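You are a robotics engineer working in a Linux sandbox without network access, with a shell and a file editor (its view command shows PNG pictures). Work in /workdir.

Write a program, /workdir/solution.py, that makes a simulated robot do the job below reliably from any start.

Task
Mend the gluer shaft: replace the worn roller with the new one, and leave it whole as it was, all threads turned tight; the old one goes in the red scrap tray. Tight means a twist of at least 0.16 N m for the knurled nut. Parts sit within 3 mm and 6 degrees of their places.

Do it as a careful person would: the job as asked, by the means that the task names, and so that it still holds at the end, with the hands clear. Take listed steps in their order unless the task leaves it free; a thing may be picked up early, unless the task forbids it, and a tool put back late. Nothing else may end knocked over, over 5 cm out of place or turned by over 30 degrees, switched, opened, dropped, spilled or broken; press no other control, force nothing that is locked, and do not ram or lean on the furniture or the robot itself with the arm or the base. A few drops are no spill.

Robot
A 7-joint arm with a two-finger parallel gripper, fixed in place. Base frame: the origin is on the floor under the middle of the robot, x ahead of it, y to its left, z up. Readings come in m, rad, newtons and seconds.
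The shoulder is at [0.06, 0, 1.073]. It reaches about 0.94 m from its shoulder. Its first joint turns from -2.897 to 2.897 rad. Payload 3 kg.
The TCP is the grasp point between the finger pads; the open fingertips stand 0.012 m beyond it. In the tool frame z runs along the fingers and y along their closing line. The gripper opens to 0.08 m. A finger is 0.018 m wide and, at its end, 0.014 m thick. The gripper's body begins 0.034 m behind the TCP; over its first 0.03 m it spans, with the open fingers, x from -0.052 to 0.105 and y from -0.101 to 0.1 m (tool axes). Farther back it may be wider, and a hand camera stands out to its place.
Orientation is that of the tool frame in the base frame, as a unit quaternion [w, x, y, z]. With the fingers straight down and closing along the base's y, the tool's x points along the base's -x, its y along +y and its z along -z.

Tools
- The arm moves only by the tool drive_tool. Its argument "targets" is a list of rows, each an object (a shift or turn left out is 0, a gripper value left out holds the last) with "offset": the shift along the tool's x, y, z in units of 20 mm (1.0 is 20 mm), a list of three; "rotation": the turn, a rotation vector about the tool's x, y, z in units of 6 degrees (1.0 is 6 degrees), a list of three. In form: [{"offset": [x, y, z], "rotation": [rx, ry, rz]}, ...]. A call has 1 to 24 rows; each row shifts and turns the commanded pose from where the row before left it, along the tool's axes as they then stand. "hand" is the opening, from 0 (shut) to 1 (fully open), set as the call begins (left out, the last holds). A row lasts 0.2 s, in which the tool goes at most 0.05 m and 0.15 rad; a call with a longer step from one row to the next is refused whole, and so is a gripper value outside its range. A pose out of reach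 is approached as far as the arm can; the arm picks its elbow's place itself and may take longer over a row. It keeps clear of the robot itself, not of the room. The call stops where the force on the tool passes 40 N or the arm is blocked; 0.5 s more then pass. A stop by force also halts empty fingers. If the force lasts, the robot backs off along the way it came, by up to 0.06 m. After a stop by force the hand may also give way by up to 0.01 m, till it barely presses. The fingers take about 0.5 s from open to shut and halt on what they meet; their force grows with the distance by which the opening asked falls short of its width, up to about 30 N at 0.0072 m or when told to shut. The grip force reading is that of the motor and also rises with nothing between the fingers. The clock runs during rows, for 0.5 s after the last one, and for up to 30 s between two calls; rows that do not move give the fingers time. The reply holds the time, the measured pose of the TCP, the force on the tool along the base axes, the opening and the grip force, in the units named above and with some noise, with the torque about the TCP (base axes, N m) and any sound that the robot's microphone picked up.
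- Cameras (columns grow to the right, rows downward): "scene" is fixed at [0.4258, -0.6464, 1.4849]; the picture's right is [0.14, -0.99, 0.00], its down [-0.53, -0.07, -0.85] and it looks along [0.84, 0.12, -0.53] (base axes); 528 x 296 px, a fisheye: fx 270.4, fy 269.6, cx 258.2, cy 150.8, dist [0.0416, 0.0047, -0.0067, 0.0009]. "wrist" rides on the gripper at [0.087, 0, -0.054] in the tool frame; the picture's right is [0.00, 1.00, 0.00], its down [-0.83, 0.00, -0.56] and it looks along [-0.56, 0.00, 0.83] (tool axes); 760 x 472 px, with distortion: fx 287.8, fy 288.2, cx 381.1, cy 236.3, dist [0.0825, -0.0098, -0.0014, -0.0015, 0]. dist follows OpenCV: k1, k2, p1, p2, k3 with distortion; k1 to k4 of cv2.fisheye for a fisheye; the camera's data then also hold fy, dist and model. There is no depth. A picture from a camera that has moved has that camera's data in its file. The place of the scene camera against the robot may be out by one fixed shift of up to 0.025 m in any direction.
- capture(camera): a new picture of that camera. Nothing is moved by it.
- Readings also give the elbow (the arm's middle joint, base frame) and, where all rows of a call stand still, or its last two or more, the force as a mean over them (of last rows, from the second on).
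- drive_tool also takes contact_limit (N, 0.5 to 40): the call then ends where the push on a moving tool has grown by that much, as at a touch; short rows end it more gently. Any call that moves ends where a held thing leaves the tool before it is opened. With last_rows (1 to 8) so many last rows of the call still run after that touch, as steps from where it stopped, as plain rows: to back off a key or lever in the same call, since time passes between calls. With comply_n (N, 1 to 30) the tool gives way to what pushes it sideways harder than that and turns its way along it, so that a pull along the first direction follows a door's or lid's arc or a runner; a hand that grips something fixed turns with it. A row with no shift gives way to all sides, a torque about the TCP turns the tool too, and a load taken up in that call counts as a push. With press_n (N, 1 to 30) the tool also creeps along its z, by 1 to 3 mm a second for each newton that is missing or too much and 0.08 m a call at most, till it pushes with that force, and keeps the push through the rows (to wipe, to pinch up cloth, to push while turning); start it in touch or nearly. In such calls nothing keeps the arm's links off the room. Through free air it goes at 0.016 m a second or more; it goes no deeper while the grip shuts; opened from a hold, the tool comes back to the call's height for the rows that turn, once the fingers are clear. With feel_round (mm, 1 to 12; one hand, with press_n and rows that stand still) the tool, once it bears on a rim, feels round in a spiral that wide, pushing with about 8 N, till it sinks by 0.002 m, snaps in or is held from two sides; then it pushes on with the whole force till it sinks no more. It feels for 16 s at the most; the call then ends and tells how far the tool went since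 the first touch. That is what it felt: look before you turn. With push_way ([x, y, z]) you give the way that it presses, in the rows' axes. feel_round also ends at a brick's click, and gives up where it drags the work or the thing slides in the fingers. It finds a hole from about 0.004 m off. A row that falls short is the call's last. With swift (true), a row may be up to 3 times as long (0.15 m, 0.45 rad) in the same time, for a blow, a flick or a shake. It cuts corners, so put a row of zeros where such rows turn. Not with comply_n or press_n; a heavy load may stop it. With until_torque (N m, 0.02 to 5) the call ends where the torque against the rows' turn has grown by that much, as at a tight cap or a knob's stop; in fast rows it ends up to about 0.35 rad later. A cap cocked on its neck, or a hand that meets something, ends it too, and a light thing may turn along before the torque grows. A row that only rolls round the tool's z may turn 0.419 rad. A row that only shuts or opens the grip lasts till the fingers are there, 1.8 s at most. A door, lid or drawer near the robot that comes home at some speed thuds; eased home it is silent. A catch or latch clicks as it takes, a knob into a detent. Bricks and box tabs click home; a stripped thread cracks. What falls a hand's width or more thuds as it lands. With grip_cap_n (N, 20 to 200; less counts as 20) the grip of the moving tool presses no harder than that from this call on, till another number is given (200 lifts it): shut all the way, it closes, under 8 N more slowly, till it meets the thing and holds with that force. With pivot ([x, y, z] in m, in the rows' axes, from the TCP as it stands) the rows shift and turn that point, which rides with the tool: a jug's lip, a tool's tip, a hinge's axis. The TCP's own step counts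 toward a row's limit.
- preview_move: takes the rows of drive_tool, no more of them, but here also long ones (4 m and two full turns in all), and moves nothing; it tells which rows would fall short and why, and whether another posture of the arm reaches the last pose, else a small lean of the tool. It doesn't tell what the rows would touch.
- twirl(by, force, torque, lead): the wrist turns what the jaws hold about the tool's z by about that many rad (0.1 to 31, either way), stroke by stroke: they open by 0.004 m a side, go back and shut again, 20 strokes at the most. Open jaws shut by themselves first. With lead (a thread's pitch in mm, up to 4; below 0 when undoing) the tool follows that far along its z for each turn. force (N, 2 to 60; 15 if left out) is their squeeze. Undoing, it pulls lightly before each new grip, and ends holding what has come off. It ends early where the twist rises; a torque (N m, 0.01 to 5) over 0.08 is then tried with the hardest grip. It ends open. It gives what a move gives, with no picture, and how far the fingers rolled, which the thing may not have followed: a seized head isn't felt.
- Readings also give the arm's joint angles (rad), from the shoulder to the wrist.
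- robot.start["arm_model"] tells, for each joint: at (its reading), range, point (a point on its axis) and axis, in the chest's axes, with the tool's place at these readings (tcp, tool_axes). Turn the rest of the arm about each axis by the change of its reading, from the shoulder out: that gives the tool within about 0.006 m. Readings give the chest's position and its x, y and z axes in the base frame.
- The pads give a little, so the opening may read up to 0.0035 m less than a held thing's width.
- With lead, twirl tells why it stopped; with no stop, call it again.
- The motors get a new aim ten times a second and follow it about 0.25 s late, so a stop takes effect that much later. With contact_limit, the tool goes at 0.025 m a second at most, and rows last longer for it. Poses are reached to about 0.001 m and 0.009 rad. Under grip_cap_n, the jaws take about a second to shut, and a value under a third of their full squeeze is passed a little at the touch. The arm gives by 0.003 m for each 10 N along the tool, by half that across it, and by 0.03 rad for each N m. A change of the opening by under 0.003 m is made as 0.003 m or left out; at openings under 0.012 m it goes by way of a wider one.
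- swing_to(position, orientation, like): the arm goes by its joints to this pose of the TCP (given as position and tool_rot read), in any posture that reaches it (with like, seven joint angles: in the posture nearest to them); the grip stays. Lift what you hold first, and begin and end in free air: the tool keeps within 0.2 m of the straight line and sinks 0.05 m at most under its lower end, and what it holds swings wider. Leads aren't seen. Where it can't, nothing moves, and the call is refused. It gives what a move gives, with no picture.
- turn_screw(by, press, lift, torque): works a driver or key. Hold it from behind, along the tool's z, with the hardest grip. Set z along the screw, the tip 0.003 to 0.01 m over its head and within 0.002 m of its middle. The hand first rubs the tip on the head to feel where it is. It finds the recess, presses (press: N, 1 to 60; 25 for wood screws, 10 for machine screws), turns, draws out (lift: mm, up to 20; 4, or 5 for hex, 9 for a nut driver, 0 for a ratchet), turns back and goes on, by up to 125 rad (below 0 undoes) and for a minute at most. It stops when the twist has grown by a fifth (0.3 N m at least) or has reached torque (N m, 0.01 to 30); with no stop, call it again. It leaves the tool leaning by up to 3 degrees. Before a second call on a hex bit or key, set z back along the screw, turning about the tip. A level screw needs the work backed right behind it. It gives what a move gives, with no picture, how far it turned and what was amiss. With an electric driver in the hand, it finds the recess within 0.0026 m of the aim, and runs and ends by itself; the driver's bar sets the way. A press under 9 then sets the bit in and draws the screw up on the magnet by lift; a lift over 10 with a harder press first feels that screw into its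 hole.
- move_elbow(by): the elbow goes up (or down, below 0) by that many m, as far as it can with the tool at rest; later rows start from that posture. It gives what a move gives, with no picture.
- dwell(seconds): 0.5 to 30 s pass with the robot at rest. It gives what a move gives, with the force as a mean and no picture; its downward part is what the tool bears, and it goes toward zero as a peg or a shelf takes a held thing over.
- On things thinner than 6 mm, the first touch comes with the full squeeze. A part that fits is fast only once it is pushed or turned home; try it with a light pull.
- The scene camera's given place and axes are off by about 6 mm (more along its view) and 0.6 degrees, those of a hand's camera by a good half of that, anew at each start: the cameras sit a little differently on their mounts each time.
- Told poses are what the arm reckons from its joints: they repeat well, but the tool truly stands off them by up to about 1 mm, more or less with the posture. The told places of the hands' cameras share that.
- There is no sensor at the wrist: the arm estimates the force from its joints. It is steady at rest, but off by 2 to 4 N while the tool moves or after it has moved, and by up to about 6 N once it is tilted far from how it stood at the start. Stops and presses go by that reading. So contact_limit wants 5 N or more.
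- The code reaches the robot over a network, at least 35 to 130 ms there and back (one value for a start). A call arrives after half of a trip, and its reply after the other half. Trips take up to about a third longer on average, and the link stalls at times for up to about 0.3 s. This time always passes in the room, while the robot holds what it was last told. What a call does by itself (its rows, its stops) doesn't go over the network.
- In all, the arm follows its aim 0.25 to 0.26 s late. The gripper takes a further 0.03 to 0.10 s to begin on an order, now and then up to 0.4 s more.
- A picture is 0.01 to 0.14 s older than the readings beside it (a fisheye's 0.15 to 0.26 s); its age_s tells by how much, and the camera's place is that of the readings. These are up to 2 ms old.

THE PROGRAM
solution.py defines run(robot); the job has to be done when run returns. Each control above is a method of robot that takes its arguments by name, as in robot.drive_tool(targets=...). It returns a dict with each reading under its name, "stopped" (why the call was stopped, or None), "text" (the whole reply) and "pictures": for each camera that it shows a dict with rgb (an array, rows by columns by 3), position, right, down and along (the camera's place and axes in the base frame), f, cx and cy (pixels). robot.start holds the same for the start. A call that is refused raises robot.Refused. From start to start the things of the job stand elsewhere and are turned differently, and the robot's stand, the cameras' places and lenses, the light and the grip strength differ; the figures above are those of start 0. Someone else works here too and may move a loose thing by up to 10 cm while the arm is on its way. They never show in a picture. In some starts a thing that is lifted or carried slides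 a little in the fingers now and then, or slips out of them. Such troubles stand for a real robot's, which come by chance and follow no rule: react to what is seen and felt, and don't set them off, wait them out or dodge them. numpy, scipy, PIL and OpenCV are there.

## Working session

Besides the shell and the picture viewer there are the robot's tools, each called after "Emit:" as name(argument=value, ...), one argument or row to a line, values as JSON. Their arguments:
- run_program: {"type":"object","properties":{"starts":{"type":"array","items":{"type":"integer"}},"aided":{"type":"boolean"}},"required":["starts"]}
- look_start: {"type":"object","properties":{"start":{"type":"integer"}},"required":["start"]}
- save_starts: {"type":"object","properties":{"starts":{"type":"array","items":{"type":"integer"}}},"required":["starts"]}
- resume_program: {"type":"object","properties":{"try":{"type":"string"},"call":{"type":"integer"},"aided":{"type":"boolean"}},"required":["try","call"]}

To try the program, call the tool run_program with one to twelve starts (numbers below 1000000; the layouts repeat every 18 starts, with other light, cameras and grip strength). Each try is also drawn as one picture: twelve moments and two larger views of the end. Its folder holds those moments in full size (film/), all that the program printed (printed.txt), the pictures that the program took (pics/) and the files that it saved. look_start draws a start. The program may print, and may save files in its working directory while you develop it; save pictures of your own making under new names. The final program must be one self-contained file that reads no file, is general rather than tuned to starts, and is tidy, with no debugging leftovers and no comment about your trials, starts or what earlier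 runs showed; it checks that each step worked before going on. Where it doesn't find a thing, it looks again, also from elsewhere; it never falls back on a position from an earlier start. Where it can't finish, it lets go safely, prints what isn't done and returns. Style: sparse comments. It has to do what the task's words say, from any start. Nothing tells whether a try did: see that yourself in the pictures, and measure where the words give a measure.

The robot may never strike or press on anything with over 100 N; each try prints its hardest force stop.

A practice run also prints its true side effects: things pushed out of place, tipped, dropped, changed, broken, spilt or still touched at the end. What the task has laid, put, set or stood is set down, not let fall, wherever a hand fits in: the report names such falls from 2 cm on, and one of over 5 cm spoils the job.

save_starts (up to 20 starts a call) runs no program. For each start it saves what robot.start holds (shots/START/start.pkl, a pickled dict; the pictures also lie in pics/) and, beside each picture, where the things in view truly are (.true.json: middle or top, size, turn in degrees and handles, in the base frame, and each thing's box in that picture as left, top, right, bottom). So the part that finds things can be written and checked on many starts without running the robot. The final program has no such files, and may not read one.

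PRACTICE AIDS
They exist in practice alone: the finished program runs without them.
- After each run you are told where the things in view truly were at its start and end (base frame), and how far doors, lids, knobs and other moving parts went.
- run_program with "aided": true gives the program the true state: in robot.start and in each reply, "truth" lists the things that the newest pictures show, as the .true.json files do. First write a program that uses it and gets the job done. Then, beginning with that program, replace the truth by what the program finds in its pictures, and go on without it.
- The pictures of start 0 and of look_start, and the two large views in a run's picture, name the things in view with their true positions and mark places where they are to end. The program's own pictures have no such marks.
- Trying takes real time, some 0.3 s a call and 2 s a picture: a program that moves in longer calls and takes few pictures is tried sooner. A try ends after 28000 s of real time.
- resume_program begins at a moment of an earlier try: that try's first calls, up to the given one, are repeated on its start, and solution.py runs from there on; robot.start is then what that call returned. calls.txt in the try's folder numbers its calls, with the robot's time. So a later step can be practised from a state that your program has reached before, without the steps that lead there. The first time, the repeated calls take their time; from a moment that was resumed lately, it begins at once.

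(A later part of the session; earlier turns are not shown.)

```bash
cd /workdir; cat build.sh; wc -l src/*; cat src/e_job.py
```

```text
#!/bin/bash
cd /workdir
python - "$@" <<'P'
import sys
parts=['a_head','b_vision','c_arm','d_bench','e_job']+sys.argv[1:]
open('solution.py','w').write('\n\n\n'.join(open(f'src/{p}.py').read().strip('\n') for p in parts)+'\n')
P
python -c "import ast;ast.parse(open('/workdir/solution.py').read())" && wc -l solution.py
   69 src/a_head.py
  394 src/b_vision.py
  211 src/c_arm.py
  116 src/d_bench.py
  636 src/e_job.py
   72 src/z_debug.py
   19 src/z_drop.py
   11 src/z_exp.py
   31 src/z_lay.py
    7 src/z_lay2.py
   14 src/z_res.py
    7 src/z_resume_nut.py
 1587 total
# ---------------------------------------------------------------- the job

LEANS = 0.0, 0.2, 0.35, -0.2, 0.5, 0.73, -0.35, 0.9, -0.5, 1.0
DEEP_LEAN = 0.73  # lets the hand's body pass the shaft's tip while the fingers hold the seated roller
STEEP_LEAN = 0.9
SWEEP = MOST_TURN - LEAST_TURN
THREAD_START = 0.0105  # the nut's height over its seat where the thread lets go of it

# offset: from the TCP to the part's top, and twist: the turn of its hexagon, both as at yaw 0.
Hold = namedtuple('Hold', 'offset twist lean tilt')


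class Job:
    def __init__(self, robot):
        self.robot, self.arm = robot, Arm(robot)
        self.wood, self.mount = None, np.zeros(6)
        self.bench = self.transit = self.lowest = self.hold = self.carried = None
        self.blocked = []
        self.todo = [('find the shaft', self.survey),
                     ('take off the nut', lambda: self.set_aside(NUT)),
                     ('take off the sleeve', lambda: self.set_aside(SLEEVE)),
                     ('scrap the worn roller', self.scrap),
                     ('fit the new roller', lambda: self.refit(NEW)),
                     ('put back the sleeve', lambda: self.refit(SLEEVE)),
                     ('put back the nut', lambda: self.refit(NUT)),
                     ('tighten the nut', self.tighten),
                     ('see that the worn roller is in the tray', self.scrap)]

    def mend(self):
        while self.todo:
            step = self.todo[0][1]
            try:
                self.persist(step)
            except Stuck:
                # Once the worn roller is off the shaft, it can wait for the last step.
                if step != self.scrap or len(self.todo) == 1 or WORN in self.bench.fitted or self.arm.held:
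                    raise
            del self.todo[0]

    def persist(self, step):
        mishaps = []
        while len(mishaps) < 25 and sum(not isinstance(mishap, Dropped) for mishap in mishaps) < 8:
            try:
                if mishaps:
                    self.recover()
                return step()
            except Mishap as mishap:
                mishaps.append(mishap)
                print(f'Trying again: {mishap}.')
        raise Stuck(mishaps[-1])

    def recover(self):
        """Back away, and see whether a part that has slipped is on the shaft."""
        arm, part = self.arm, self.carried
        at_shaft = part and apart(arm.point, self.bench.foot) < 0.03
        if not arm.held or at_shaft and not self.draw_off():
            arm.rest(8)
            arm.open(arm.state['grip_width'] + 0.008)
        if not self.bench:
            return arm.go(raised(arm.pose, arm.point[2] + 0.06))
        self.rise()
        if part and not arm.held:
            if at_shaft and self.gap(part) is not None:
                self.bench.fitted.append(part)
            self.carried = None

    def finish(self):
        """Set down what is held and lift the hand clear."""
        try:
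            if self.arm.held:
                self.park()
        except (Mishap, Stuck, self.robot.Refused):
            if self.arm.held:
                self.arm.feel(self.arm.pose._replace(point=at_height(self.arm.point, self.bench.z)), 6)
        self.arm.open(self.arm.state['grip_width'] + 0.008)
        if self.bench:
            self.arm.go(raised(self.arm.pose, self.transit + 0.03))

    # ------------------------------------------------------------ looking

    def look(self):
        return View(self.robot.capture(camera='wrist')['pictures']['wrist'], self.wood, self.mount)

    def look_past_fingers(self, view=None):
        view = view or self.look()
        for box in hand_boxes(self.arm.state['grip_width'])[:6]:
            view.hide(self.arm.point + corners(box) @ self.arm.axes.T)
        return view

    def scan(self, lost=None):
        """Take a picture; note how the held part sits and where the loose things are."""
        view, part = self.look(), self.arm.held
        if part:
            to_base = turned(self.arm.pose.yaw * UP)
            face = self.hold.tilt < 1 and find_held(view, part, self.arm.point + to_base @ self.hold.offset)
            if face:
                self.hold = Hold((face.top - self.arm.point) @ to_base, face.yaw - self.arm.pose.yaw, self.hold.lean,
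                                 np.linalg.norm(face.tilt))
            view.hide(cylinder(self.arm.point + to_base @ self.hold.offset, part.radius, -part.height, 0))
        return self.bench.scan(self.look_past_fingers(view), part, lost)

    def spot_stand(self):
        """Look round for the stand. Gives its foot and two pictures of it from afar."""
        arm, first = self.arm, np.clip(bearing(np.array(self.robot.start['position'])), -1.4, 1.4)
        arm.open(0.08)
        for side in sorted(first + np.arange(-6, 7) * 0.45, key=lambda side: abs(side - 0.9 * first)):
            if abs(side) > 1.9:
                continue
            lookout = Pose(SHOULDER + 0.45 * heading(side) + 0.08 * UP, side)
            if not arm.square(lookout):
                if abs(bearing(arm.point)) > 1.7 and not arm.reaches([lookout]):
                    arm.unhook()
                arm.go(lookout)
            self.wood = None
            far = self.look_past_fingers()
            self.wood, guess = far.wood, find_stand(far)
            for back, lean in [] if guess is None else [(0.12, 0.25), (0.2, 0.0), (0.08, 0.0)]:
                arm.move(Pose(guess - back * heading(bearing(guess)) + 0.38 * UP, bearing(guess), lean))
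                near = self.look_past_fingers()
                foot = find_stand(near)
                if foot is not None:
                    return foot, [far, near]
        raise Stuck('the shaft is nowhere to be seen')

    def survey(self):
        arm, (foot, views) = self.arm, self.spot_stand()
        over = Pose(foot + (SHAFT_TIP + 0.055) * UP, bearing(foot))
        arm.move(over)
        arm.square(over)
        for turn in -1.55, 1.55, 3.1, 0:
            arm.move(over._replace(yaw=over.yaw + turn), turn=ROLL)
            views.append(self.look_past_fingers())
        foot, yaw, _, share = calibrate(views[2:], foot, plate_yaw(views[2:], foot), 0.01)
        if share > 0.4:
            foot, yaw, mount, share = calibrate(views[2:], self.touch_tip(foot), yaw, 0.0002)
        if share < 0.45:
            raise Mishap('the stand is not as it should look')
        self.mount = mount
        for view in views:
            view.remount(mount)
        self.bench = Bench(Place(foot, yaw), find_card(views[:2], foot), views)
        self.transit, self.lowest = foot[2] + SHAFT_TIP + 0.045, foot[2] + SHAFT_TIP - 0.032
        for view in views:
            self.bench.scan(view)

    def touch_tip(self, foot):
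        """Feel for the shaft's tip with shut fingers; gives the foot at its true height."""
        arm, tip = self.arm, Pose(foot + (SHAFT_TIP + 0.012) * UP, bearing(foot))
        arm.move(raised(tip, tip.point[2] + 0.025), hand=0.0)
        heights = []
        while len(heights) < 2 or abs(heights[-1] - heights[-2]) > 0.001:
            if len(heights) > 4 or arm.feel(tip._replace(point=tip.point - 0.02 * UP), 6) < 0.002:
                raise Mishap("the shaft's tip could not be felt")
            heights.append(arm.point[2])
            arm.move(tip._replace(point=at_height(tip.point, heights[-1] + 0.008)))
        arm.move(raised(tip, heights[-1] + 0.033), hand=1.0)
        return at_height(foot, heights[-1] - 0.012 - SHAFT_TIP)

    def search(self, thing, near):
        """Look from one place after another until a loose part or the tray is seen."""
        bench, side = self.bench, bearing(self.bench.foot)
        if self.arm.held:
            self.park()
        self.rise()
        self.arm.open(0.08)
        areas = [bench.foot + 0.22 * heading(side + turn) for turn in (3.14, 1.3, -1.3)] + [bench.foot]
        for turn, area in [*product((0, 1.6, 3.1), [near]), *product((0, 1.6), areas)]:
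            point = at_radius(at_height(area - 0.06 * heading(bearing(area) + turn), bench.z + 0.25), 0.4, 0.75)
            if self.travel(Pose(point, bearing(point) + turn)):
                if thing in self.scan(thing) and (not bench.lies(thing) or self.look_down_on(thing)):
                    return
        raise Stuck(f'the {"tray" if thing is TRAY else thing.name} is nowhere to be seen')

    def look_down_on(self, part):
        """Make sure, from above, of a part that seems not to be upright."""
        near = self.bench.loose.pop(part).top
        for yaw, ahead in zip(bearing(near) + np.array([0, 1.6, 3.1]), (0.05, 0.03, 0.0)):
            if self.travel(Pose(at_height(near + ahead * heading(yaw), self.transit), yaw)) and part in self.scan(part):
                return True
        return False

    def gap(self, part):
        """How far over its seat a part sits on the shaft; None if it isn't there."""
        for turn in 0, 0, 1.6:
            if apart(self.arm.point, self.bench.foot) < 0.01 and abs(self.arm.pose.lean) < 0.1:
                gap = find_on_shaft(self.look(), part, self.bench.foot)
                if gap is not None:
                    return gap
            self.over_shaft(turn, opening=0.08)
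        return find_on_shaft(self.look(), part, self.bench.foot)

    # ------------------------------------------------------------ getting about

    def rise(self):
        if self.arm.point[2] < self.transit - 0.003:
            self.arm.move(raised(self.arm.pose, self.transit), step=0.03)

    def travel(self, goal):
        """Go over everything to a pose at or above goal; False if there is no way."""
        self.rise()
        start, over, obstacles = self.arm.pose, raised(goal, self.transit), self.bench.obstacles()
        if self.arm.is_at(over):
            return self.arm.reaches([goal])
        inner = [pose._replace(point=at_radius(pose.point, 0.45, 0.6)) for pose in (start, over)]
        routes = [[over]] + [[raised(pose, self.transit + z) for pose in inner] + [over] for z in (0, 0.1)]

        def margins(poses):
            return np.min([(clearance(pose, 0.08, obstacles), spare_reach(pose)) for pose in poses], 0)

        least = np.minimum(margins([start, over]) - 0.002, 0.012)
        for route in routes:
            path = [pose for leg in zip([start] + route, route) for pose in between(*leg, 12)]
            if all(margins(path) >= least) and self.arm.reaches(route + [goal]):
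                for pose in route:
                    self.arm.move(pose)
                return True
        return False

    def over_shaft(self, turn=0.0, opening=None):
        pose = Pose(at_height(self.bench.foot, self.transit), bearing(self.bench.foot) + turn)
        if not self.arm.is_at(pose):
            if not self.travel(pose):
                raise Mishap('there is no way to the shaft')
            if abs(turn) < 0.6:
                self.arm.square(pose)
        if opening and abs(self.arm.state['grip_width'] - opening) > 0.003:
            self.arm.open(opening)

    def options(self, part, top, lean, girth, stack=True):
        """Poses and openings with which the hand fits round a part whose top is there, the best first."""
        obstacles = self.bench.obstacles(part, stack)
        obstacles = obstacles[obstacles[:, 2] > self.bench.level(top)]
        swept = np.vstack([obstacles - z * UP for z in (0, 0.025, 0.06, 0.11)])
        turns = np.linspace(LEAST_TURN + 0.1, MOST_TURN - 0.05, 28)
        if self.bench.lies(part) and apart(top, self.bench.loose[part].top) < 0.002:
            x, y, _ = self.bench.loose[part].tilt
            turns = wrap(np.arctan2(-x, y) - bearing(top), TURN / 2) + np.array([0, TURN / 2])
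        options = []
        for turn, slack in product(turns[turns < MOST_TURN], (0.02, 0.008)):
            pose = self.pose_at(part, top, bearing(top) + turn, lean)
            opening = min(0.08, 2 * part.radius + slack)
            body = np.vstack([corners(box) for box in hand_boxes(opening)[6:]]) @ tool_axes(pose.yaw, lean)[2]
            low = min(pose.point[2] + body.min(), wrist_balls(pose)[:, 2].min() - girth)
            spare = min(spare_reach(pose), spare_reach(raised(pose, self.transit)))
            if spare < 0 or low < self.bench.z + 0.005 or any(alike(pose, other) for other in self.blocked):
                continue
            room = clearance(pose, opening, swept, girth)
            if room > 0.002 and clearance(pose, 2 * part.radius, obstacles, girth) > 0.001:
                usual = 2.35 if lean > 0.4 else 0.0
                cost = 0.15 * abs(turn - usual) - 60 * min(room, 0.02) - 20 * min(spare, 0.025) - 15 * slack
                options.append((cost, pose, opening))
        return [option[1:] for option in sorted(options, key=lambda option: option[0])]

    def pose_at(self, part, top, yaw, lean):
        """The pose that grips a part whose top is there, or that brings the held one there."""
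        if self.arm.held is part:
            return Pose(top - turned(yaw * UP) @ self.hold.offset, yaw, lean)
        point = top - part.height / 2 * UP - part.rise * tool_axes(yaw, lean)[:, 2]
        tips = 0.012 * np.cos(lean) + 0.009 * abs(np.sin(lean)) + 0.0006
        return raised(Pose(point, yaw, lean), top[2] - part.height + tips)

    def approach(self, part, top, leans, girths=WRIST_GIRTHS[:1], stack=True):
        """Travel to above the best of the options, and give it."""
        for girth, lean in product(girths, leans):
            for pose, opening in self.options(part, top, lean, girth, stack)[:8]:
                if self.travel(pose):
                    return pose, opening
        return None, None

    # ------------------------------------------------------------ picking up and setting down

    def grip(self, part, pose, top, hexagon=0.0):
        if self.arm.feel(pose, 8) > 0.004:
            self.blocked.append(pose)
            raise Mishap(f'the hand met something on its way to the {part.name}')
        self.bench.loose.pop(part, None)
        self.arm.shut_on(part, 25)
        self.arm.shut_on(part)
        self.arm.held = self.carried = part
        self.hold = Hold((top - pose.point) @ turned(pose.yaw * UP), hexagon - pose.yaw, pose.lean, 0.0)
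        if part in self.bench.fitted:
            self.bench.fitted.remove(part)

    def top_of(self, part):
        top = self.bench.loose[part].top
        if self.bench.lies(part):
            return top - (part.rise - 0.007) * UP
< truncated lines 310-325 >
...and does not fit round the {part.name}')
            for z, allowed in (self.transit, 0.008), (pose.point[2] + 0.04, 0.004):
                arm.move(raised(self.pose_at(part, top, pose.yaw, pose.lean), z), hand=opening / 0.08)
                # Some leans hide the part from the camera; after a few tries the search's find has to do.
                if not lying and part not in self.scan() and attempt < 3:
                    del bench.loose[part]
                if part not in bench.loose or apart(self.top_of(part), top) > allowed:
                    break
                top = self.top_of(part)
            else:
                face = bench.loose[part]
                self.grip(part, self.pose_at(part, top, pose.yaw, pose.lean), top, face.yaw)
                overhang = 0.031 + part.radius - apart(top, bench.foot)
                if overhang > 0:
                    away = at_height(top - bench.foot, 0.0) / apart(top, bench.foot)
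                    arm.move(arm.pose._replace(point=arm.point + overhang * away + 0.003 * UP), step=0.005)
                self.rise()
                if not lying:
                    return
                tilt = np.linalg.norm(face.tilt)
                top = self.tip_over() if tilt > 1 else self.tip_over(pose.lean, tilt)
        raise Mishap(f'the {part.name} could not be picked up')

    def fetch(self, part, leans):
        """Get a part into the hand, upright and with one of these leans; it is gripped anew if need be."""
        for _ in range(3):
            if self.arm.held is part and self.hold.lean in leans and self.hold.tilt < 0.045:
                return
            if self.arm.held:
                self.park()
            self.pick(part, leans)
        raise Mishap(f'the {part.name} could not be gripped the right way')

    def set_down(self, pose, opening, foot):
        arm, part = self.arm, self.arm.held
        top = foot + part.height * UP
        pose = self.pose_at(part, top - 0.0015 * UP, pose.yaw, pose.lean)
        arm.move(raised(pose, pose.point[2] + 0.035))
        if arm.feel(pose, 7) > 0.009:
            self.blocked.append(pose)
            raise Mishap(f'something is in the way of the {part.name}')
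        arm.open(opening)
        self.bench.loose[part], self.carried = Face(top, 0.0, np.zeros(3), 0.0), None
        self.rise()
        if part not in self.scan():
            self.search(part, top)

    def park(self):
        """Set the held part down on a free spot of the bench."""
        part, leans = self.arm.held, [self.hold.lean, 0.8 * self.hold.lean]
        for spot in self.bench.free_spots()[:25]:
            if self.bench.room_at(spot) > 0.055:
                pose, opening = self.approach(part, spot + part.height * UP, leans)
                if pose is not None:
                    self.scan()
                    if self.bench.room_at(spot) > 0.045:
                        return self.set_down(pose, opening, spot)
        raise Mishap(f'there is no room for the {part.name}')

    def tip_over(self, lean=STEEP_LEAN, tilt=TURN / 4 - STEEP_LEAN):
        """Set the held part down on its edge, at the tilt that it has with this lean, to settle on a face."""
        part = self.arm.held
        depth = part.radius * np.sin(tilt) + part.height / 2 * np.cos(tilt)
        self.hold = Hold(0.006 * tool_axes(0.0, lean)[:, 2] + (part.height - depth) * UP, 0.0, lean, np.inf)
        self.park()
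        return self.bench.loose[part].top

    # ------------------------------------------------------------ taking apart

    def stroke(self, gap, start, angle, force=200):
        """Turn the nut once by the wrist, following its thread. Gives the gap that it should have now."""
        arm = self.arm
        arm.move(self.nut_pose(gap, start), turn=ROLL)
        arm.shut_on(NUT, force)
        gap = min(gap + angle * PITCH / TURN, THREAD_START)
        arm.go(self.nut_pose(gap, start + angle), turn=ROLL)
        arm.open(0.052)
        return gap

    def nut_pose(self, gap, turn):
        foot = self.bench.foot
        return Pose(foot + (NUT.seat + NUT.height / 2 + 0.003 + gap) * UP, bearing(foot) + turn)

    def reach_nut(self, gap):
        self.over_shaft(opening=0.056)
        if self.arm.feel(self.nut_pose(gap, 0.0), 8) > 0.004:
            raise Mishap('the hand met something on its way to the nut')
        self.arm.move(self.nut_pose(gap, 0.0))

    def unscrew(self, gap):
        self.reach_nut(gap)
        for _ in range(int(np.ceil(max(THREAD_START + 0.0005 - gap, 0.001) / (SWEEP * PITCH / TURN)))):
            gap = self.stroke(gap, LEAST_TURN, SWEEP)
        self.arm.move(self.nut_pose(gap, 0.0), turn=ROLL)
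        gap = self.gap(NUT)
        if gap is None or gap < THREAD_START - 0.0012:
            raise Mishap('the nut is still on its thread')
        return gap

    def take_off(self, part, gap):
        """Grip a part on the shaft and lift it clear."""
        arm, foot = self.arm, self.bench.foot
        top = foot + (part.seat + part.height + gap) * UP
        pose = self.pose_at(part, top, bearing(foot), 0.0)
        if pose.point[2] < self.lowest:
            self.over_shaft(opening=0.08)
            pose, _ = self.approach(part, top, [DEEP_LEAN], stack=False)
            if pose is None:
                raise Stuck(f'the hand does not fit round the {part.name}')
            arm.move(raised(pose, foot[2] + SHAFT_TIP))
        elif part is not NUT or arm.point[2] > self.transit - 0.01:
            self.over_shaft(opening=0.08)
            arm.move(raised(pose, foot[2] + SHAFT_TIP + 0.02))
        self.lift_off(part, pose, top)

    def lift_off(self, part, pose, top):
        arm = self.arm
        self.grip(part, pose, top)
        if not self.draw_off():
            arm.feel(pose, 12)
            arm.open(2 * part.radius + 0.012)
            raise Mishap(f'the {part.name} does not come off the shaft')
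        arm.move(raised(pose, self.transit))

    def draw_off(self):
        """Lift the held part gently until it is over the shaft's tip; False if it sticks."""
        arm = self.arm
        clear = self.bench.z + SHAFT_TIP + 0.003 + arm.held.height - self.hold.offset[2]
        return arm.point[2] > clear or arm.feel(raised(arm.pose, clear), 10 if arm.held is NUT else 28) < 0.002

    def free(self, part):
        """Take a part off the shaft if it is still there."""
        if part in self.bench.fitted:
            gap = self.gap(part)
            if gap is None:
                raise Mishap(f'the {part.name} is not to be seen on the shaft')
            self.take_off(part, self.unscrew(gap) if part is NUT else gap)

    def set_aside(self, part):
        self.free(part)
        if not self.arm.held:
            self.search(part, self.arm.point)
            if not self.bench.in_tray(self.bench.loose[part].top):
                return
            self.pick(part, LEANS)
        self.park()

    def scrap(self):
        arm, bench = self.arm, self.bench
        if bench.tray is None:
            self.search(TRAY, bench.foot)
        self.free(WORN)
        if not arm.held:
            self.search(WORN, bench.loose[WORN].top if WORN in bench.loose else arm.point)
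        for _ in range(7):
            if not arm.held and bench.scrapped():
                return
            foot = bench.tray.point + 0.004 * UP
            top = foot + WORN.height * UP
            for girth in WRIST_GIRTHS:
                leans = [lean for lean in LEANS if self.options(WORN, top, lean, girth)]
                if leans:
                    break
            else:
                self.blocked.clear()
                self.search(TRAY, top)
                raise Mishap('the hand does not fit into the tray')
            pose, opening = self.approach(WORN, top, [self.hold.lean], [girth]) if arm.held else (None, None)
            if pose is None:
                if arm.held:
                    self.park()
                self.pick(WORN, leans)
            elif not self.sees_tray(pose):
                self.search(TRAY, top)
            elif apart(bench.tray.point, top) < 0.006 and self.travel(pose):
                self.set_down(pose, opening, foot)
        raise Mishap('the worn roller is not in the tray')

    def sees_tray(self, pose):
        """Look at the tray from over it. A leaning hand backs off for that, since its load hides what is under it."""
        self.travel(pose._replace(point=pose.point + 0.17 * max(pose.lean, 0) * heading(pose.yaw)))
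        return TRAY in self.scan()

    # ------------------------------------------------------------ putting together

    def thread_on(self, part):
        """Lower the held part over the shaft as far as the hand can follow it, and let go."""
        arm, foot = self.arm, self.bench.foot
        self.over_shaft()
        self.scan()
        if self.hold.tilt > 0.045:
            raise Mishap(f'the {part.name} has tilted in the fingers')
        yaw = bearing(foot)
        if part.hexed:
            yaw += wrap(self.bench.stand.yaw - self.hold.twist - yaw, TURN / 6)
            self.over_shaft(yaw - bearing(foot))
            self.scan()
            yaw += wrap(self.bench.stand.yaw - self.hold.twist - yaw, TURN / 6)

        def with_foot_at(height):
            return self.pose_at(part, foot + (height + part.height) * UP, yaw, 0.0)

        def slides_on(force, **options):
            arm.press(force, **options)
            return arm.point[2] < with_foot_at(rim - 0.004).point[2]

        rim, push = (SHAFT_TIP, 6) if part is NUT else (HEXAGON_TOP, 10)
        arm.move(with_foot_at(SHAFT_TIP + 0.008))
        if arm.feel(with_foot_at(rim + 0.003), 8) > 0.003:
            raise Mishap(f"the {part.name} met the shaft's tip")
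        for wiggle in 0, 0.07, -0.07:
            if wiggle:
                arm.go(with_foot_at(rim + 0.004)._replace(yaw=arm.pose.yaw))
                arm.go(with_foot_at(rim + 0.004)._replace(yaw=yaw + wiggle))
            if any(slides_on(push, comply_n=give) for give in (3, 3, 2)) or slides_on(6, feel_round=3):
                break
        else:
            raise Mishap(f'the {part.name} does not slide onto the shaft')
        if part is not NUT:
            z = max(with_foot_at(part.seat - 0.002).point[2], self.lowest)
            arm.feel(Pose(at_height(arm.point, z), arm.pose.yaw), 12)
        arm.open(2 * part.radius + 0.016)
        self.bench.fitted.append(part)
        self.carried = None
        if part is not NUT:
            arm.move(raised(arm.pose, foot[2] + SHAFT_TIP + 0.015), hand=1.0)

    def push_home(self, part):
        """Press the roller down with the fingertips, one on each side of the shaft."""
        self.over_shaft(opening=0.032)
        self.arm.feel(Pose(at_height(self.bench.foot, self.lowest - 0.002), self.arm.pose.yaw), 20)
        self.over_shaft(opening=0.08)

    def turn_nut_over(self, gap):
        """Take the nut off from the side, with level fingers, and tip it onto its other face."""
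        foot, obstacles = self.bench.foot, self.bench.obstacles(stack=False)
        top = foot + (NUT.seat + NUT.height + gap) * UP
        poses = [self.pose_at(NUT, top, bearing(foot) + turn, -TURN / 4) for turn in (1.3, -1.3, 1.6, -1.6, 0.9, -0.9)]
        self.over_shaft(opening=0.06)
        for pose in poses:
            above = raised(pose, self.transit + 0.08)
            if clearance(pose, 0.06, obstacles) > 0.008 and self.travel(above) and self.arm.reaches([pose]):
                self.arm.move(raised(pose, foot[2] + SHAFT_TIP + 0.015))
                self.lift_off(NUT, pose, top)
                self.arm.move(above)
                return self.tip_over()
        raise Stuck('the nut cannot be turned over')

    def refit(self, part):
        if part not in self.bench.fitted:
            self.fetch(part, [0.0])
            self.thread_on(part)
        gap = self.gap(part)
        if gap is None:
            self.bench.fitted.remove(part)
            raise Mishap(f'the {part.name} is not on the shaft')
        if gap > (THREAD_START + 0.003 if part is NUT else 0.0025):
            if part.hexed and gap < 0.016:
                self.push_home(part)
            else:
                self.take_off(part, gap)
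            raise Mishap(f'the {part.name} has not gone home')
        if part is NUT and gap < THREAD_START / 2:
            self.turn_nut_over(gap)
            raise Mishap('the nut did not catch the thread that way up')

    def tighten(self):
        gap = self.gap(NUT)
        if gap is None:
            self.refit(NUT)
            gap = THREAD_START
        self.reach_nut(gap)
        for _ in range(10):
            # Whole strokes stop well short of the seat; the rest is done by feel.
            angle = 0.9 * gap * TURN / PITCH - 2.8
            if angle < 0.7:
                break
            count = int(np.ceil(angle / SWEEP))
            for _ in range(1 if gap > THREAD_START - 0.001 else count):
                gap = self.stroke(gap - 0.0003, MOST_TURN, -angle / count, 30) + 0.0003
            gap = self.gap(NUT)
            if gap is None:
                raise Mishap('the nut is not on the shaft')
            if self.arm.point[2] > self.transit - 0.01:
                self.reach_nut(gap)
        else:
            raise Mishap('the nut does not run down its thread')
        twists = []
        for force in 30, 30, 30, 200, 200:
            twists.append(self.snug(force))
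            if twists[-1] > 0.35 or sum(twist > 0.2 for twist in twists) > 1:
                break
        else:
            raise Mishap('the nut does not come tight')
        gap = self.gap(NUT)
        if gap is None or gap > 0.002:
            raise Mishap('the nut is not down on its seat')

    def snug(self, force):
        """Turn the nut on in small steps until it resists. Gives the twist that falls away on letting go."""
        arm = self.arm

        def turn_to(turn):
            arm.go(self.nut_pose(0.0, turn))
            return arm.twist

        turns = np.arange(MOST_TURN - 0.3, LEAST_TURN, -0.09)
        arm.move(self.nut_pose(0.0, turns[0]), turn=ROLL)
        idle = np.mean([turn_to(turn) for turn in turns[1:7]])
        arm.shut_on(NUT, force)
        twists = [0.0] * 3
        for turn in turns[7:]:
            twists.append(turn_to(turn) - idle)
            if twists[-1] > 0.45 or np.mean(twists[-4:]) > 0.28:
                break
        arm.rest(3)
        loaded = arm.twist
        arm.open(0.052)
        arm.rest(3)
        return loaded - arm.twist


def run(robot):
    job = Job(robot)
    try:
        job.mend()
    except (Stuck, robot.Refused) as trouble:
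        print(f'Stopped: {trouble}. Not done: {", ".join(name for name, _ in job.todo)}.')
    try:
        job.finish()
    except (Mishap, robot.Refused) as trouble:
        print(f'The hand is not clear: {trouble}.')
    if not job.todo:
        print('The new roller is on the shaft, the nut is tight and the worn roller is in the scrap tray.')
```

```bash
cd /workdir; cat src/a_head.py src/c_arm.py
```

```text
"""Replace the worn roller on the gluer shaft, using the wrist camera and touch."""
from collections import namedtuple
from itertools import product

import cv2
import numpy as np
from scipy.optimize import least_squares
from scipy.spatial.distance import cdist
from scipy.spatial.transform import Rotation

TURN = 2 * np.pi
UP = np.array([0.0, 0.0, 1.0])

# Colours are (log red/green, log blue/green), measured against the bench's wood.
WOOD, PALE, RED, BLUE, GLARE = (0.0, 0.0), (-0.14, 0.17), (0.63, 0.15), (-0.55, 0.55), (-0.06, -0.44)

# face: radius of the flat, bright top; seat: height of the part's foot over the bench when on the shaft;
# rise: how far over its middle it is gripped.
Part = namedtuple('Part', 'name radius height bore face hexed colour seat rise')
NUT = Part('knurled nut', 0.020, 0.014, 0.00625, 0.0197, False, (0.08, -0.69), 0.127, 0.006)
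SLEEVE = Part('spacer sleeve', 0.016, 0.026, 0.0101, 0.0161, False, PALE, 0.100, 0.004)
WORN = Part('worn roller', 0.028, 0.022, 0.0087, 0.0191, True, (0.20, -0.06), 0.078, 0.0058)
NEW = Part('new roller', 0.028, 0.022, 0.0087, 0.0191, True, (0.33, -0.26), 0.078, 0.011)
PARTS = NUT, SLEEVE, WORN, NEW
PLATE, TRAY = (0.055, 0.050, 0.008), (0.065, 0.050, 0.025)  # half length, half width, height
SHAFT_TIP, HEXAGON_TOP, PITCH = 0.145, 0.1235, 0.00175
ASKEW = 0.3  # the tilt beyond which closing fingers no longer right a part


def heading(angle):
    return np.stack([np.cos(angle), np.sin(angle), np.zeros_like(angle)], -1)


def wrap(angle, period=TURN):
    return (angle + period / 2) % period - period / 2


def at_height(point, z):
    return np.array([point[0], point[1], z])


def apart(a, b):
    return np.linalg.norm((a - b)[..., :2], axis=-1)


def turned(vector):
    return Rotation.from_rotvec(vector).as_matrix()


def circle(centre, radius, count=36):
    return centre + radius * heading(np.arange(count) * TURN / count)


def hand_boxes(opening):
    """Low and high corners of the boxes that make up the hand, in tool axes; the fingers come first."""
    w = opening / 2
    boxes = []
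    for x, y, z0, z1 in (0.009, 0.015, -0.012, 0.012), (0.011, 0.022, -0.02, -0.012), (0.011, 0.028, -0.034, -0.02):
        boxes += [[(-x, w, z0), (x, w + y, z1)], [(-x, -w - y, z0), (x, -w, z1)]]
    boxes += [[(-0.022, -0.102, -0.1), (0.022, 0.102, -0.034)], [(-0.052, -0.022, -0.094), (0, 0.022, -0.056)],
              [(0, -0.022, -0.1), (0.107, 0.022, -0.038)], [(-0.046, -0.09, -0.16), (0.046, 0.09, -0.1)],
              [(-0.07, -0.07, -0.29), (0.07, 0.07, -0.16)]]
    return np.array(boxes)


def corners(box):
    return np.array(list(product(*box.T)))


# ---------------------------------------------------------------- moving

SHOULDER = np.array([0.06, 0.0, 1.073])
LEAST_TURN, MOST_TURN = -1.7, 3.3  # the wrist's range: the hand's yaw less the arm's bearing
ROLL, GENTLE = 0.4, 0.002  # rows for turning about the fingers, and for closing in on a touch
WRIST_GIRTHS = 0.065, 0.04  # radius kept free round the wrist: as a rule, and where there is no other way

# yaw: the way that the camera looks; lean: how far the fingers point back under the camera.
Pose = namedtuple('Pose', 'point yaw lean', defaults=[0.0])


class Mishap(Exception):
    """A step went wrong and may be tried again."""


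class Dropped(Mishap):
    """A part has left the fingers."""


class Stuck(Exception):
    """The job can't go on."""


def bearing(point):
    return np.arctan2(point[1] - SHOULDER[1], point[0] - SHOULDER[0])


def at_radius(point, low, high):
    return at_height(SHOULDER, point[2]) + np.clip(apart(point, SHOULDER), low, high) * heading(bearing(point))


def tool_axes(yaw, lean):
    return np.array([-heading(yaw), heading(yaw + TURN / 4), -UP]).T @ turned([0, lean, 0])


def raised(pose, z):
    return pose._replace(point=at_height(pose.point, max(z, pose.point[2])))


def between(start, goal, count):
    return [Pose(*(a + (b - a) * k / count for a, b in zip(start, goal))) for k in range(1, count + 1)]


def alike(a, b):
    return apart(a.point, b.point) < 0.015 and abs(a.yaw - b.yaw) < 0.3 and abs(a.lean - b.lean) < 0.1


def spare_reach(pose):
    along = tool_axes(pose.yaw, pose.lean)[:, 2]
    wrist = pose.point - 0.207 * along - SHOULDER
    return 0.712 - np.hypot(np.linalg.norm(np.cross(wrist, along)) - 0.088, wrist @ along)


def wrist_balls(pose):
    """Middles of balls that take in the wrist, with its bulge to one side, and the end of the forearm."""
    along = tool_axes(pose.yaw, pose.lean)[:, 2]
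    hub = pose.point - 0.207 * along
    span = np.linalg.norm(hub - SHOULDER)
    pitch = np.arcsin((SHOULDER - hub)[2] / span) + np.arccos(min(1, (span ** 2 + 0.09) / (0.9 * span)))
    back = np.sin(pitch) * UP - np.cos(pitch) * heading(bearing(hub))
    side = np.cross(along, back) / np.sqrt(1.0001 - (along @ back) ** 2)
    offsets = np.array([[0, 0], [0.075, 0], [0.07, 0.08], [0.04, 0.16], [0, 0.24]])
    # With the forearm almost in line with the hand, the bulge may be on either side.
    sides = [side, -side] if along @ back < -0.8 else [side]
    return np.vstack([hub + 0.088 * np.cross(side, along) + offsets @ [side, back] for side in sides])


def clearance(pose, opening, obstacles, girth=WRIST_GIRTHS[0]):
    local = (obstacles - pose.point) @ tool_axes(pose.yaw, pose.lean)
    boxes = hand_boxes(opening)[:, None]
    outside = np.maximum(np.maximum(boxes[:, :, 0] - local, local - boxes[:, :, 1]), 0)
    return min(np.sqrt((outside ** 2).sum(2).min()), cdist(wrist_balls(pose), obstacles).min() - girth)


class Arm:
    """Keeps track of the commanded pose, which the robot's rows start from, and of what is held."""

    def __init__(self, robot):
        self.robot, self.state, self.held = robot, robot.start, None
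        self.pose = Pose(self.point, bearing(self.point) - self.state['joint angles'][6])
        self.sync()

    @property
    def point(self):
        return np.array(self.state['position'], float)

    @property
    def axes(self):
        return Rotation.from_quat(np.roll(self.state['tool_rot'], -1)).as_matrix()

    @property
    def twist(self):
        return self.state['torque'][2]

    def sync(self):
        self.aim = self.axes
        yaw = self.pose.yaw + wrap(np.arctan2(-self.aim[0, 1], self.aim[1, 1]) - self.pose.yaw)
        self.pose = Pose(self.point, yaw, np.arctan2(self.aim[2, 0], -self.aim[2, 2]))

    def holds(self, part):
        return abs(self.state['grip_width'] + 0.001 - 2 * part.radius) < 0.004

    def call(self, control, **arguments):
        self.state = control(**arguments)
        left = 'left the tool' in (self.state['stopped'] or '')
        if self.held and (left or self.state['grip_width'] < 2 * self.held.radius - 0.012):
            self.sync()
            part, self.held = self.held, None
            raise Dropped(f'the {part.name} slipped out of the fingers')

    def rows(self, poses):
        point, axes, rows = self.pose.point, self.aim, []
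        for pose in poses:
            new = tool_axes(pose.yaw, pose.lean)
            rows.append({'offset': ((pose.point - point) @ axes / 0.02).tolist(),
                         'rotation': (Rotation.from_matrix(axes.T @ new).as_rotvec() / np.radians(6)).tolist()})
            point, axes = pose.point, new
        return rows

    def reaches(self, poses):
        path = [pose for leg in zip([self.pose] + poses, poses) for pose in between(*leg, 4)]
        return 'short' not in self.robot.preview_move(targets=self.rows(path))['text']

    def go(self, goal, step=0.04, turn=0.14, **options):
        """Move in a straight line; False if it was stopped on the way."""
        start = self.pose
        swing = np.hypot(goal.yaw - start.yaw, goal.lean - start.lean)
        count = int(np.ceil(max(1, np.linalg.norm(goal.point - start.point) / step, swing / turn)))
        path = between(start, goal, count)
        while path:
            batch, path = path[:24], path[24:]
            self.call(self.robot.drive_tool, targets=self.rows(batch), **options)
            self.pose, self.aim = batch[-1], tool_axes(*batch[-1][1:])
            if self.state['stopped']:
                self.sync()
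                return False
        error = Rotation.from_matrix(self.aim.T @ self.axes).magnitude()
        arrived = np.linalg.norm(self.point - goal.point) < 0.008 and error < 0.05
        if not arrived:
            self.sync()
        return arrived

    def move(self, goal, **options):
        """Move through free air. Half of the error that is left goes into the next move, so that none builds up."""
        if not self.go(goal, **options) and (self.state['stopped'] or not self.go(goal, **options)):
            raise Mishap('the arm was held up on its way')
        self.pose = self.pose._replace(point=(self.pose.point + self.point) / 2)
        self.aim = self.aim @ turned(Rotation.from_matrix(self.aim.T @ self.axes).as_rotvec() / 2)

    def feel(self, goal, force):
        """Move gently up or down. Gives how far short of the goal a touch ended the move."""
        return 0.0 if self.go(goal, step=GENTLE, contact_limit=force) else abs(self.point[2] - goal.point[2])

    def is_at(self, pose):
        return np.linalg.norm(self.point - pose.point) < 0.0015 and np.allclose(self.pose[1:], pose[1:], atol=0.01)

    def rest(self, rows=1, **options):
        self.call(self.robot.drive_tool, targets=[{'offset': [0, 0, 0]}] * rows, **options)

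    def press(self, force, **options):
        self.rest(5, press_n=force, **options)
        self.sync()

    def open(self, opening):
        self.held = None
        self.rest(hand=min(1.0, opening / 0.08))

    def shut_on(self, part, force=200):
        self.rest(hand=0.0, grip_cap_n=force)
        if self.state['stopped']:
            self.sync()
            self.rest(hand=0.0)
        if not self.holds(part):
            self.open(2 * part.radius + 0.012)
            raise Mishap(f'the fingers missed the {part.name}')

    def swing(self, point, axes, joints):
        """Go by the joints, into the posture nearest to the given one; False if there is no way."""
        try:
            self.call(self.robot.swing_to, position=point.tolist(), like=[float(angle) for angle in joints],
                      orientation=np.roll(Rotation.from_matrix(axes).as_quat(), 1).tolist())
        except self.robot.Refused:
            return False
        self.pose = Pose(point, bearing(point) - joints[6])
        if self.state['stopped']:
            self.sync()
            raise Mishap('the arm was held up on its way')
        return True

    def square(self, pose):
        """Swing to an upright pose in the plain, elbow-up posture, in which poses repeat best."""
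        joints, side, axes = self.state['joint angles'], bearing(pose.point), tool_axes(pose.yaw, 0.0)
        if not self.swing(pose.point, axes, [side, joints[1], 0, joints[3], 0, joints[5], side - pose.yaw]):
            return False
        self.aim = axes
        return True

    def unhook(self):
        """Get out from behind the post on the robot's stand: back off, stretch upright and come down in front."""
        model = {name: np.array(value) for name, value in self.robot.start['arm_model'].items()}
        start, side = self.state['joint angles'], np.sign(bearing(self.point))
        back = start[0] + 0.6 * side
        route = [start, [back, *start[1:]], [back, 0, 3.2 * side - back, 0.4, 0, 1.2, 0],
                 [side, 0, 0, 0.4, 0, 1.2, 0], [side, -0.3, 0, 2.2, 0, 1.25, 0]]
        for joints in np.vstack([np.linspace(*leg, 4)[1:] for leg in zip(route, route[1:])]):
            point, axes = model['tcp'], model['tool_axes'].T
            for k in reversed(range(7)):
                turn = turned((joints[k] - model['at'][k]) * model['axis'][k])
                point, axes = model['point'][k] + turn @ (point - model['point'][k]), turn @ axes
            self.swing(point + self.state['chest position'], axes, joints)
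        self.sync()
```

```bash
cd /workdir; ls runs/054_start180; sed -n 170,215p runs/054_start180/calls.txt | cut -c1-260; cat src/z_debug.py; cat dev/mkresume.py; cat src/z_res.py
```

```text
01_survey.pkl
02_survey.pkl
03_survey.pkl
04_survey.pkl
05_survey.pkl
06_survey.pkl
07_set_aside.pkl
08_set_aside.pkl
09_set_aside.pkl
10_set_aside.pkl
11_set_aside.pkl
12_set_aside.pkl
13_set_aside.pkl
14_scrap.pkl
15_scrap.pkl
16_scrap.pkl
17_refit.pkl
18_refit.pkl
19_refit.pkl
20_refit.pkl
21_refit.pkl
22_refit.pkl
23_refit.pkl
24_refit.pkl
25_refit.pkl
26_refit.pkl
27_refit.pkl
28_refit.pkl
29_refit.pkl
30_refit.pkl
31_refit.pkl
32_refit.pkl
33_refit.pkl
34_refit.pkl
35_refit.pkl
36_refit.pkl
37_refit.pkl
38_tighten.pkl
39_tighten.pkl
40_tighten.pkl
41_tighten.pkl
42_tighten.pkl
43_tighten.pkl
44_tighten.pkl
45_scrap.pkl
calls.txt
film
film.png
log.txt
pics
printed.txt
solution.py
170 271.0 s drive_tool
171 271.1 s preview_move
172 272.6 s drive_tool
173 273.9 s drive_tool
174 274.0 s capture
175 275.7 s drive_tool
176 275.8 s capture
177 280.8 s drive_tool
178 282.6 s drive_tool
179 283.4 s drive_tool
180 285.2 s drive_tool
181 285.3 s preview_move
182 286.8 s drive_tool
183 287.6 s swing_to
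184 287.7 s capture
185 288.9 s drive_tool
186 290.1 s drive_tool
187 291.7 s drive_tool
188 292.5 s drive_tool
189 292.6 s capture
190 293.6 s drive_tool
191 293.7 s preview_move
192 294.4 s drive_tool
193 295.2 s swing_to
194 296.0 s drive_tool
195 296.1 s capture
196 296.2 s capture
197 296.3 s preview_move
198 299.3 s drive_tool
199 299.4 s capture
200 301.6 s drive_tool
201 302.3 s drive_tool
202 303.1 s drive_tool
203 303.2 s preview_move
204 306.2 s drive_tool
205 306.3 s capture
206 307.5 s preview_move
207 308.7 s drive_tool
208 310.0 s drive_tool
209 310.1 s capture
210 311.9 s drive_tool
211 311.9 s capture
212 317.0 s drive_tool
213 318.8 s drive_tool
214 320.1 s drive_tool
215 321.8 s drive_tool
# ---------------------------------------------------------------- development shim
import pickle as _pk, sys as _sys, time as _time, traceback as _tb
_LOG = open('log.txt', 'w', buffering=1); _say = print
np.set_printoptions(precision=4, suppress=True, linewidth=220)
_TN = {NUT: 'knurled nut', SLEEVE: 'long spacer sleeve', WORN: 'worn roller', NEW: 'new roller'}
def _log(*a): _say(*a, file=_LOG)
def print(*a): _log('>>>', *a); _say(*a)
_T = {}; _J = []
def _stack():
    f = _sys._getframe(2); n = []
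    while f:
        if f.f_code.co_name not in ('call', 'go', 'move', '<lambda>', 'mend', 'persist', 'run', '_run', 'inner', '<listcomp>', '<genexpr>') and f.f_code.co_filename == _stack.__code__.co_filename: n.append(f.f_code.co_name)
        f = f.f_back
    return '.'.join(n[::-1])
class _Spy:
    def __init__(self, robot): self.r = robot; self.start = robot.start; self.Refused = robot.Refused; self.last = robot.start; self.n = 0; self.c = 0
    def __getattr__(self, name):
        def inner(**kw):
            where = _stack()
            try: r = getattr(self.r, name)(**kw)
            except self.Refused as e: _log('REFUSED', name, where, e); raise
            self.c += 1
            for t in r.get('truth', []): _T[t['name']] = t
            if name == 'capture':
                self.n += 1; d = dict(r); d['last'] = {k: v for k, v in self.last.items() if k != 'pictures'}
                if _J: d['job'] = dict(wood=_J[0].wood, mount=_J[0].mount, held=_J[0].arm.held and _J[0].arm.held.name, foot=_J[0].bench and _J[0].bench.foot)
                if _SAVE: _pk.dump(d, open(f'{self.n:02d}_{where.split(".")[0]}.pkl', 'wb'))
                _log(f'#{self.c} SHOT {self.n} {where}')
            elif name == 'preview_move':
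                if 'short' in r['text']: _log(f'#{self.c} preview', where, r['text'][:150])
            else:
                self.last = r
                extra = [l for l in r['text'].split('\n') if 'sound' in l or 'out of reach' in l or 'thud' in l or 'crack' in l]
                o = {k: v for k, v in kw.items() if k not in ('targets', 'position', 'orientation', 'like')}
                _log(f"#{self.c} {r['time']} {where} n={len(kw.get('targets', []))} {o or ''} p={r['position']} F={r['ft_force']} Tz={r['torque'][2]} w={r['grip_width']} g={r['grip_force']} q={r['joint angles']}", r['stopped'] and 'STOP ' + r['stopped'][:70] or '', extra or '')
            return r
        return inner
_SAVE = True
def _wrap(name, show):
    f = globals()[name]
    def inner(*a, **k):
        t = _time.process_time(); r = f(*a, **k); s = show(r, *a)
        if s: _log('     ', name, s, f'({_time.process_time() - t:.1f}s)')
        return r
    globals()[name] = inner
def _err(face, part):
    t = _T.get(_TN[part])
    if not t: return ''
    return f"err {((face.top - t['centre'] - part.height / 2 * UP) * 1000).round(1)} yaw {np.degrees(wrap(face.yaw - np.radians(t['yaw']), TURN / 6)) * part.hexed:.1f} truetilt {t['tilt']}"
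_wrap('find_standing', lambda r, v, p, *a: r and f'{p.name} {r.top} share {r.share:.2f} {_err(r, p)}')
_wrap('find_lying', lambda r, v, p, *a: r and f'{p.name} {r.top} axis {r.yaw:.2f} share {r.share:.2f} {_err(r, p)}')
_wrap('find_propped', lambda r, v, p, *a: r and f'{p.name} {r.top} tilt {np.degrees(r.tilt).round()} share {r.share:.2f} {_err(r, p)}')
_wrap('find_held', lambda r, v, p, *a: f'{p.name} ' + (f'{r.top} tilt {np.degrees(r.tilt[:2]).round(1)} share {r.share:.2f} {_err(r, p)}' if r else 'NONE'))
_wrap('find_on_shaft', lambda r, v, p, f: f"{p.name} gap {r if r is None else round(r * 1000, 2)} true {_T.get(_TN[p], {}).get('centre')} {_T.get(_TN[p], {}).get('yaw')}")
_wrap('find_tray', lambda r, *a: r and f"{r.point} {np.degrees(r.yaw):.1f} true {_T.get('scrap tray', {}).get('centre')}")
_wrap('find_stand', lambda r, *a: f'{r}')
_wrap('find_card', lambda r, *a: f'{r}')
_wrap('calibrate', lambda r, *a: f"{r} true {_T.get('belt roller', {}).get('centre')}")
_approach = Job.approach
def _ap(self, part, top, leans, girths=WRIST_GIRTHS[:1], stack=True):
    p, o = _approach(self, part, top, leans, girths, stack)
    _log('      approach', part.name, top, p and f'turn {p.yaw - bearing(top):.2f} lean {p.lean} open {o} room {clearance(p, o, self.bench.obstacles(part, stack)):.4f} spare {spare_reach(p):.3f}')
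    return p, o
Job.approach = _ap
_init = Job.__init__
def _in(self, robot): _init(self, robot); _J.append(self)
Job.__init__ = _in
_run = run
def run(robot):
    try: _run(_Spy(robot))
    except Exception: _log(_tb.format_exc()); raise
    _log('cpu', _time.process_time())
import sys, re, glob, pickle, numpy as np
run, fitted, step = sys.argv[1:4]
log=open(run+'/log.txt').read()
cal=[l for l in log.split('\n') if ' calibrate ' in l][-1]
yaw=float(re.search(r'\]\), (?:np.float64\()?(-?[\d.]+)',cal).group(1))
card=[l for l in log.split('\n') if ' find_card ' in l][-1]
m=re.search(r'array\(\[(.*?)\]\), yaw=(?:np.float64\()?(-?[\d.]+)',card)
card=f'Place(np.array([{m.group(1)}]), {m.group(2)})' if m else 'None'
j=pickle.load(open(glob.glob(run+'/12_*.pkl')[0],'rb'))['job']
open('src/z_res.py','w').write(f'''_ji = Job.__init__
def _ji2(self, robot):
    _ji(self, robot)
    def pre():
        arm = self.arm; foot = np.array({j['foot'].tolist()}); self.wood = np.float32({j['wood'].tolist()}); self.mount = np.array({j['mount'].tolist()})
        arm.open(0.08); arm.move(raised(arm.pose, 1.0)); views = []
        for back, lean in (0.25, 0.0), (0.12, 0.25):
            arm.move(Pose(foot - back * heading(bearing(foot)) + 0.38 * UP, bearing(foot), lean)); views.append(self.look_past_fingers())
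        self.bench = Bench(Place(foot, {yaw}), {card}, views); self.bench.fitted = [{fitted}]
        self.transit, self.lowest = foot[2] + SHAFT_TIP + 0.045, foot[2] + SHAFT_TIP - 0.032
        for view in views: self.bench.scan(view)
        self.bench.loose.pop(WORN, None)
    self.todo = [('pre', pre)] + self.todo[{step}]
Job.__init__ = _ji2
''' if ':' in step else '')
_ji = Job.__init__
def _ji2(self, robot):
    _ji(self, robot)
    def pre():
        arm = self.arm; foot = np.array([0.19394835022199242, 0.6900499833059257, 0.7400907702802506]); self.wood = np.float32([4.993099689483643, 4.887225151062012, 4.740731239318848]); self.mount = np.array([0.0013748997864557549, 0.0010743356275496015, 0.00433285370177926, 0.003813036619993467, 0.005290587969608351, 0.0016893219657145523])
        arm.open(0.08); arm.move(raised(arm.pose, 1.0)); views = []
        for back, lean in (0.25, 0.0), (0.12, 0.25):
            arm.move(Pose(foot - back * heading(bearing(foot)) + 0.38 * UP, bearing(foot), lean)); views.append(self.look_past_fingers())
        self.bench = Bench(Place(foot, 2.3576933214627585), Place(np.array([0.3151, 0.7917, 0.7401]), 1.02), views); self.bench.fitted = []
        self.transit, self.lowest = foot[2] + SHAFT_TIP + 0.045, foot[2] + SHAFT_TIP - 0.032
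        for view in views: self.bench.scan(view)
        self.bench.loose.pop(WORN, None)
    self.todo = [('pre', pre)] + self.todo[3:4]
Job.__init__ = _ji2
```

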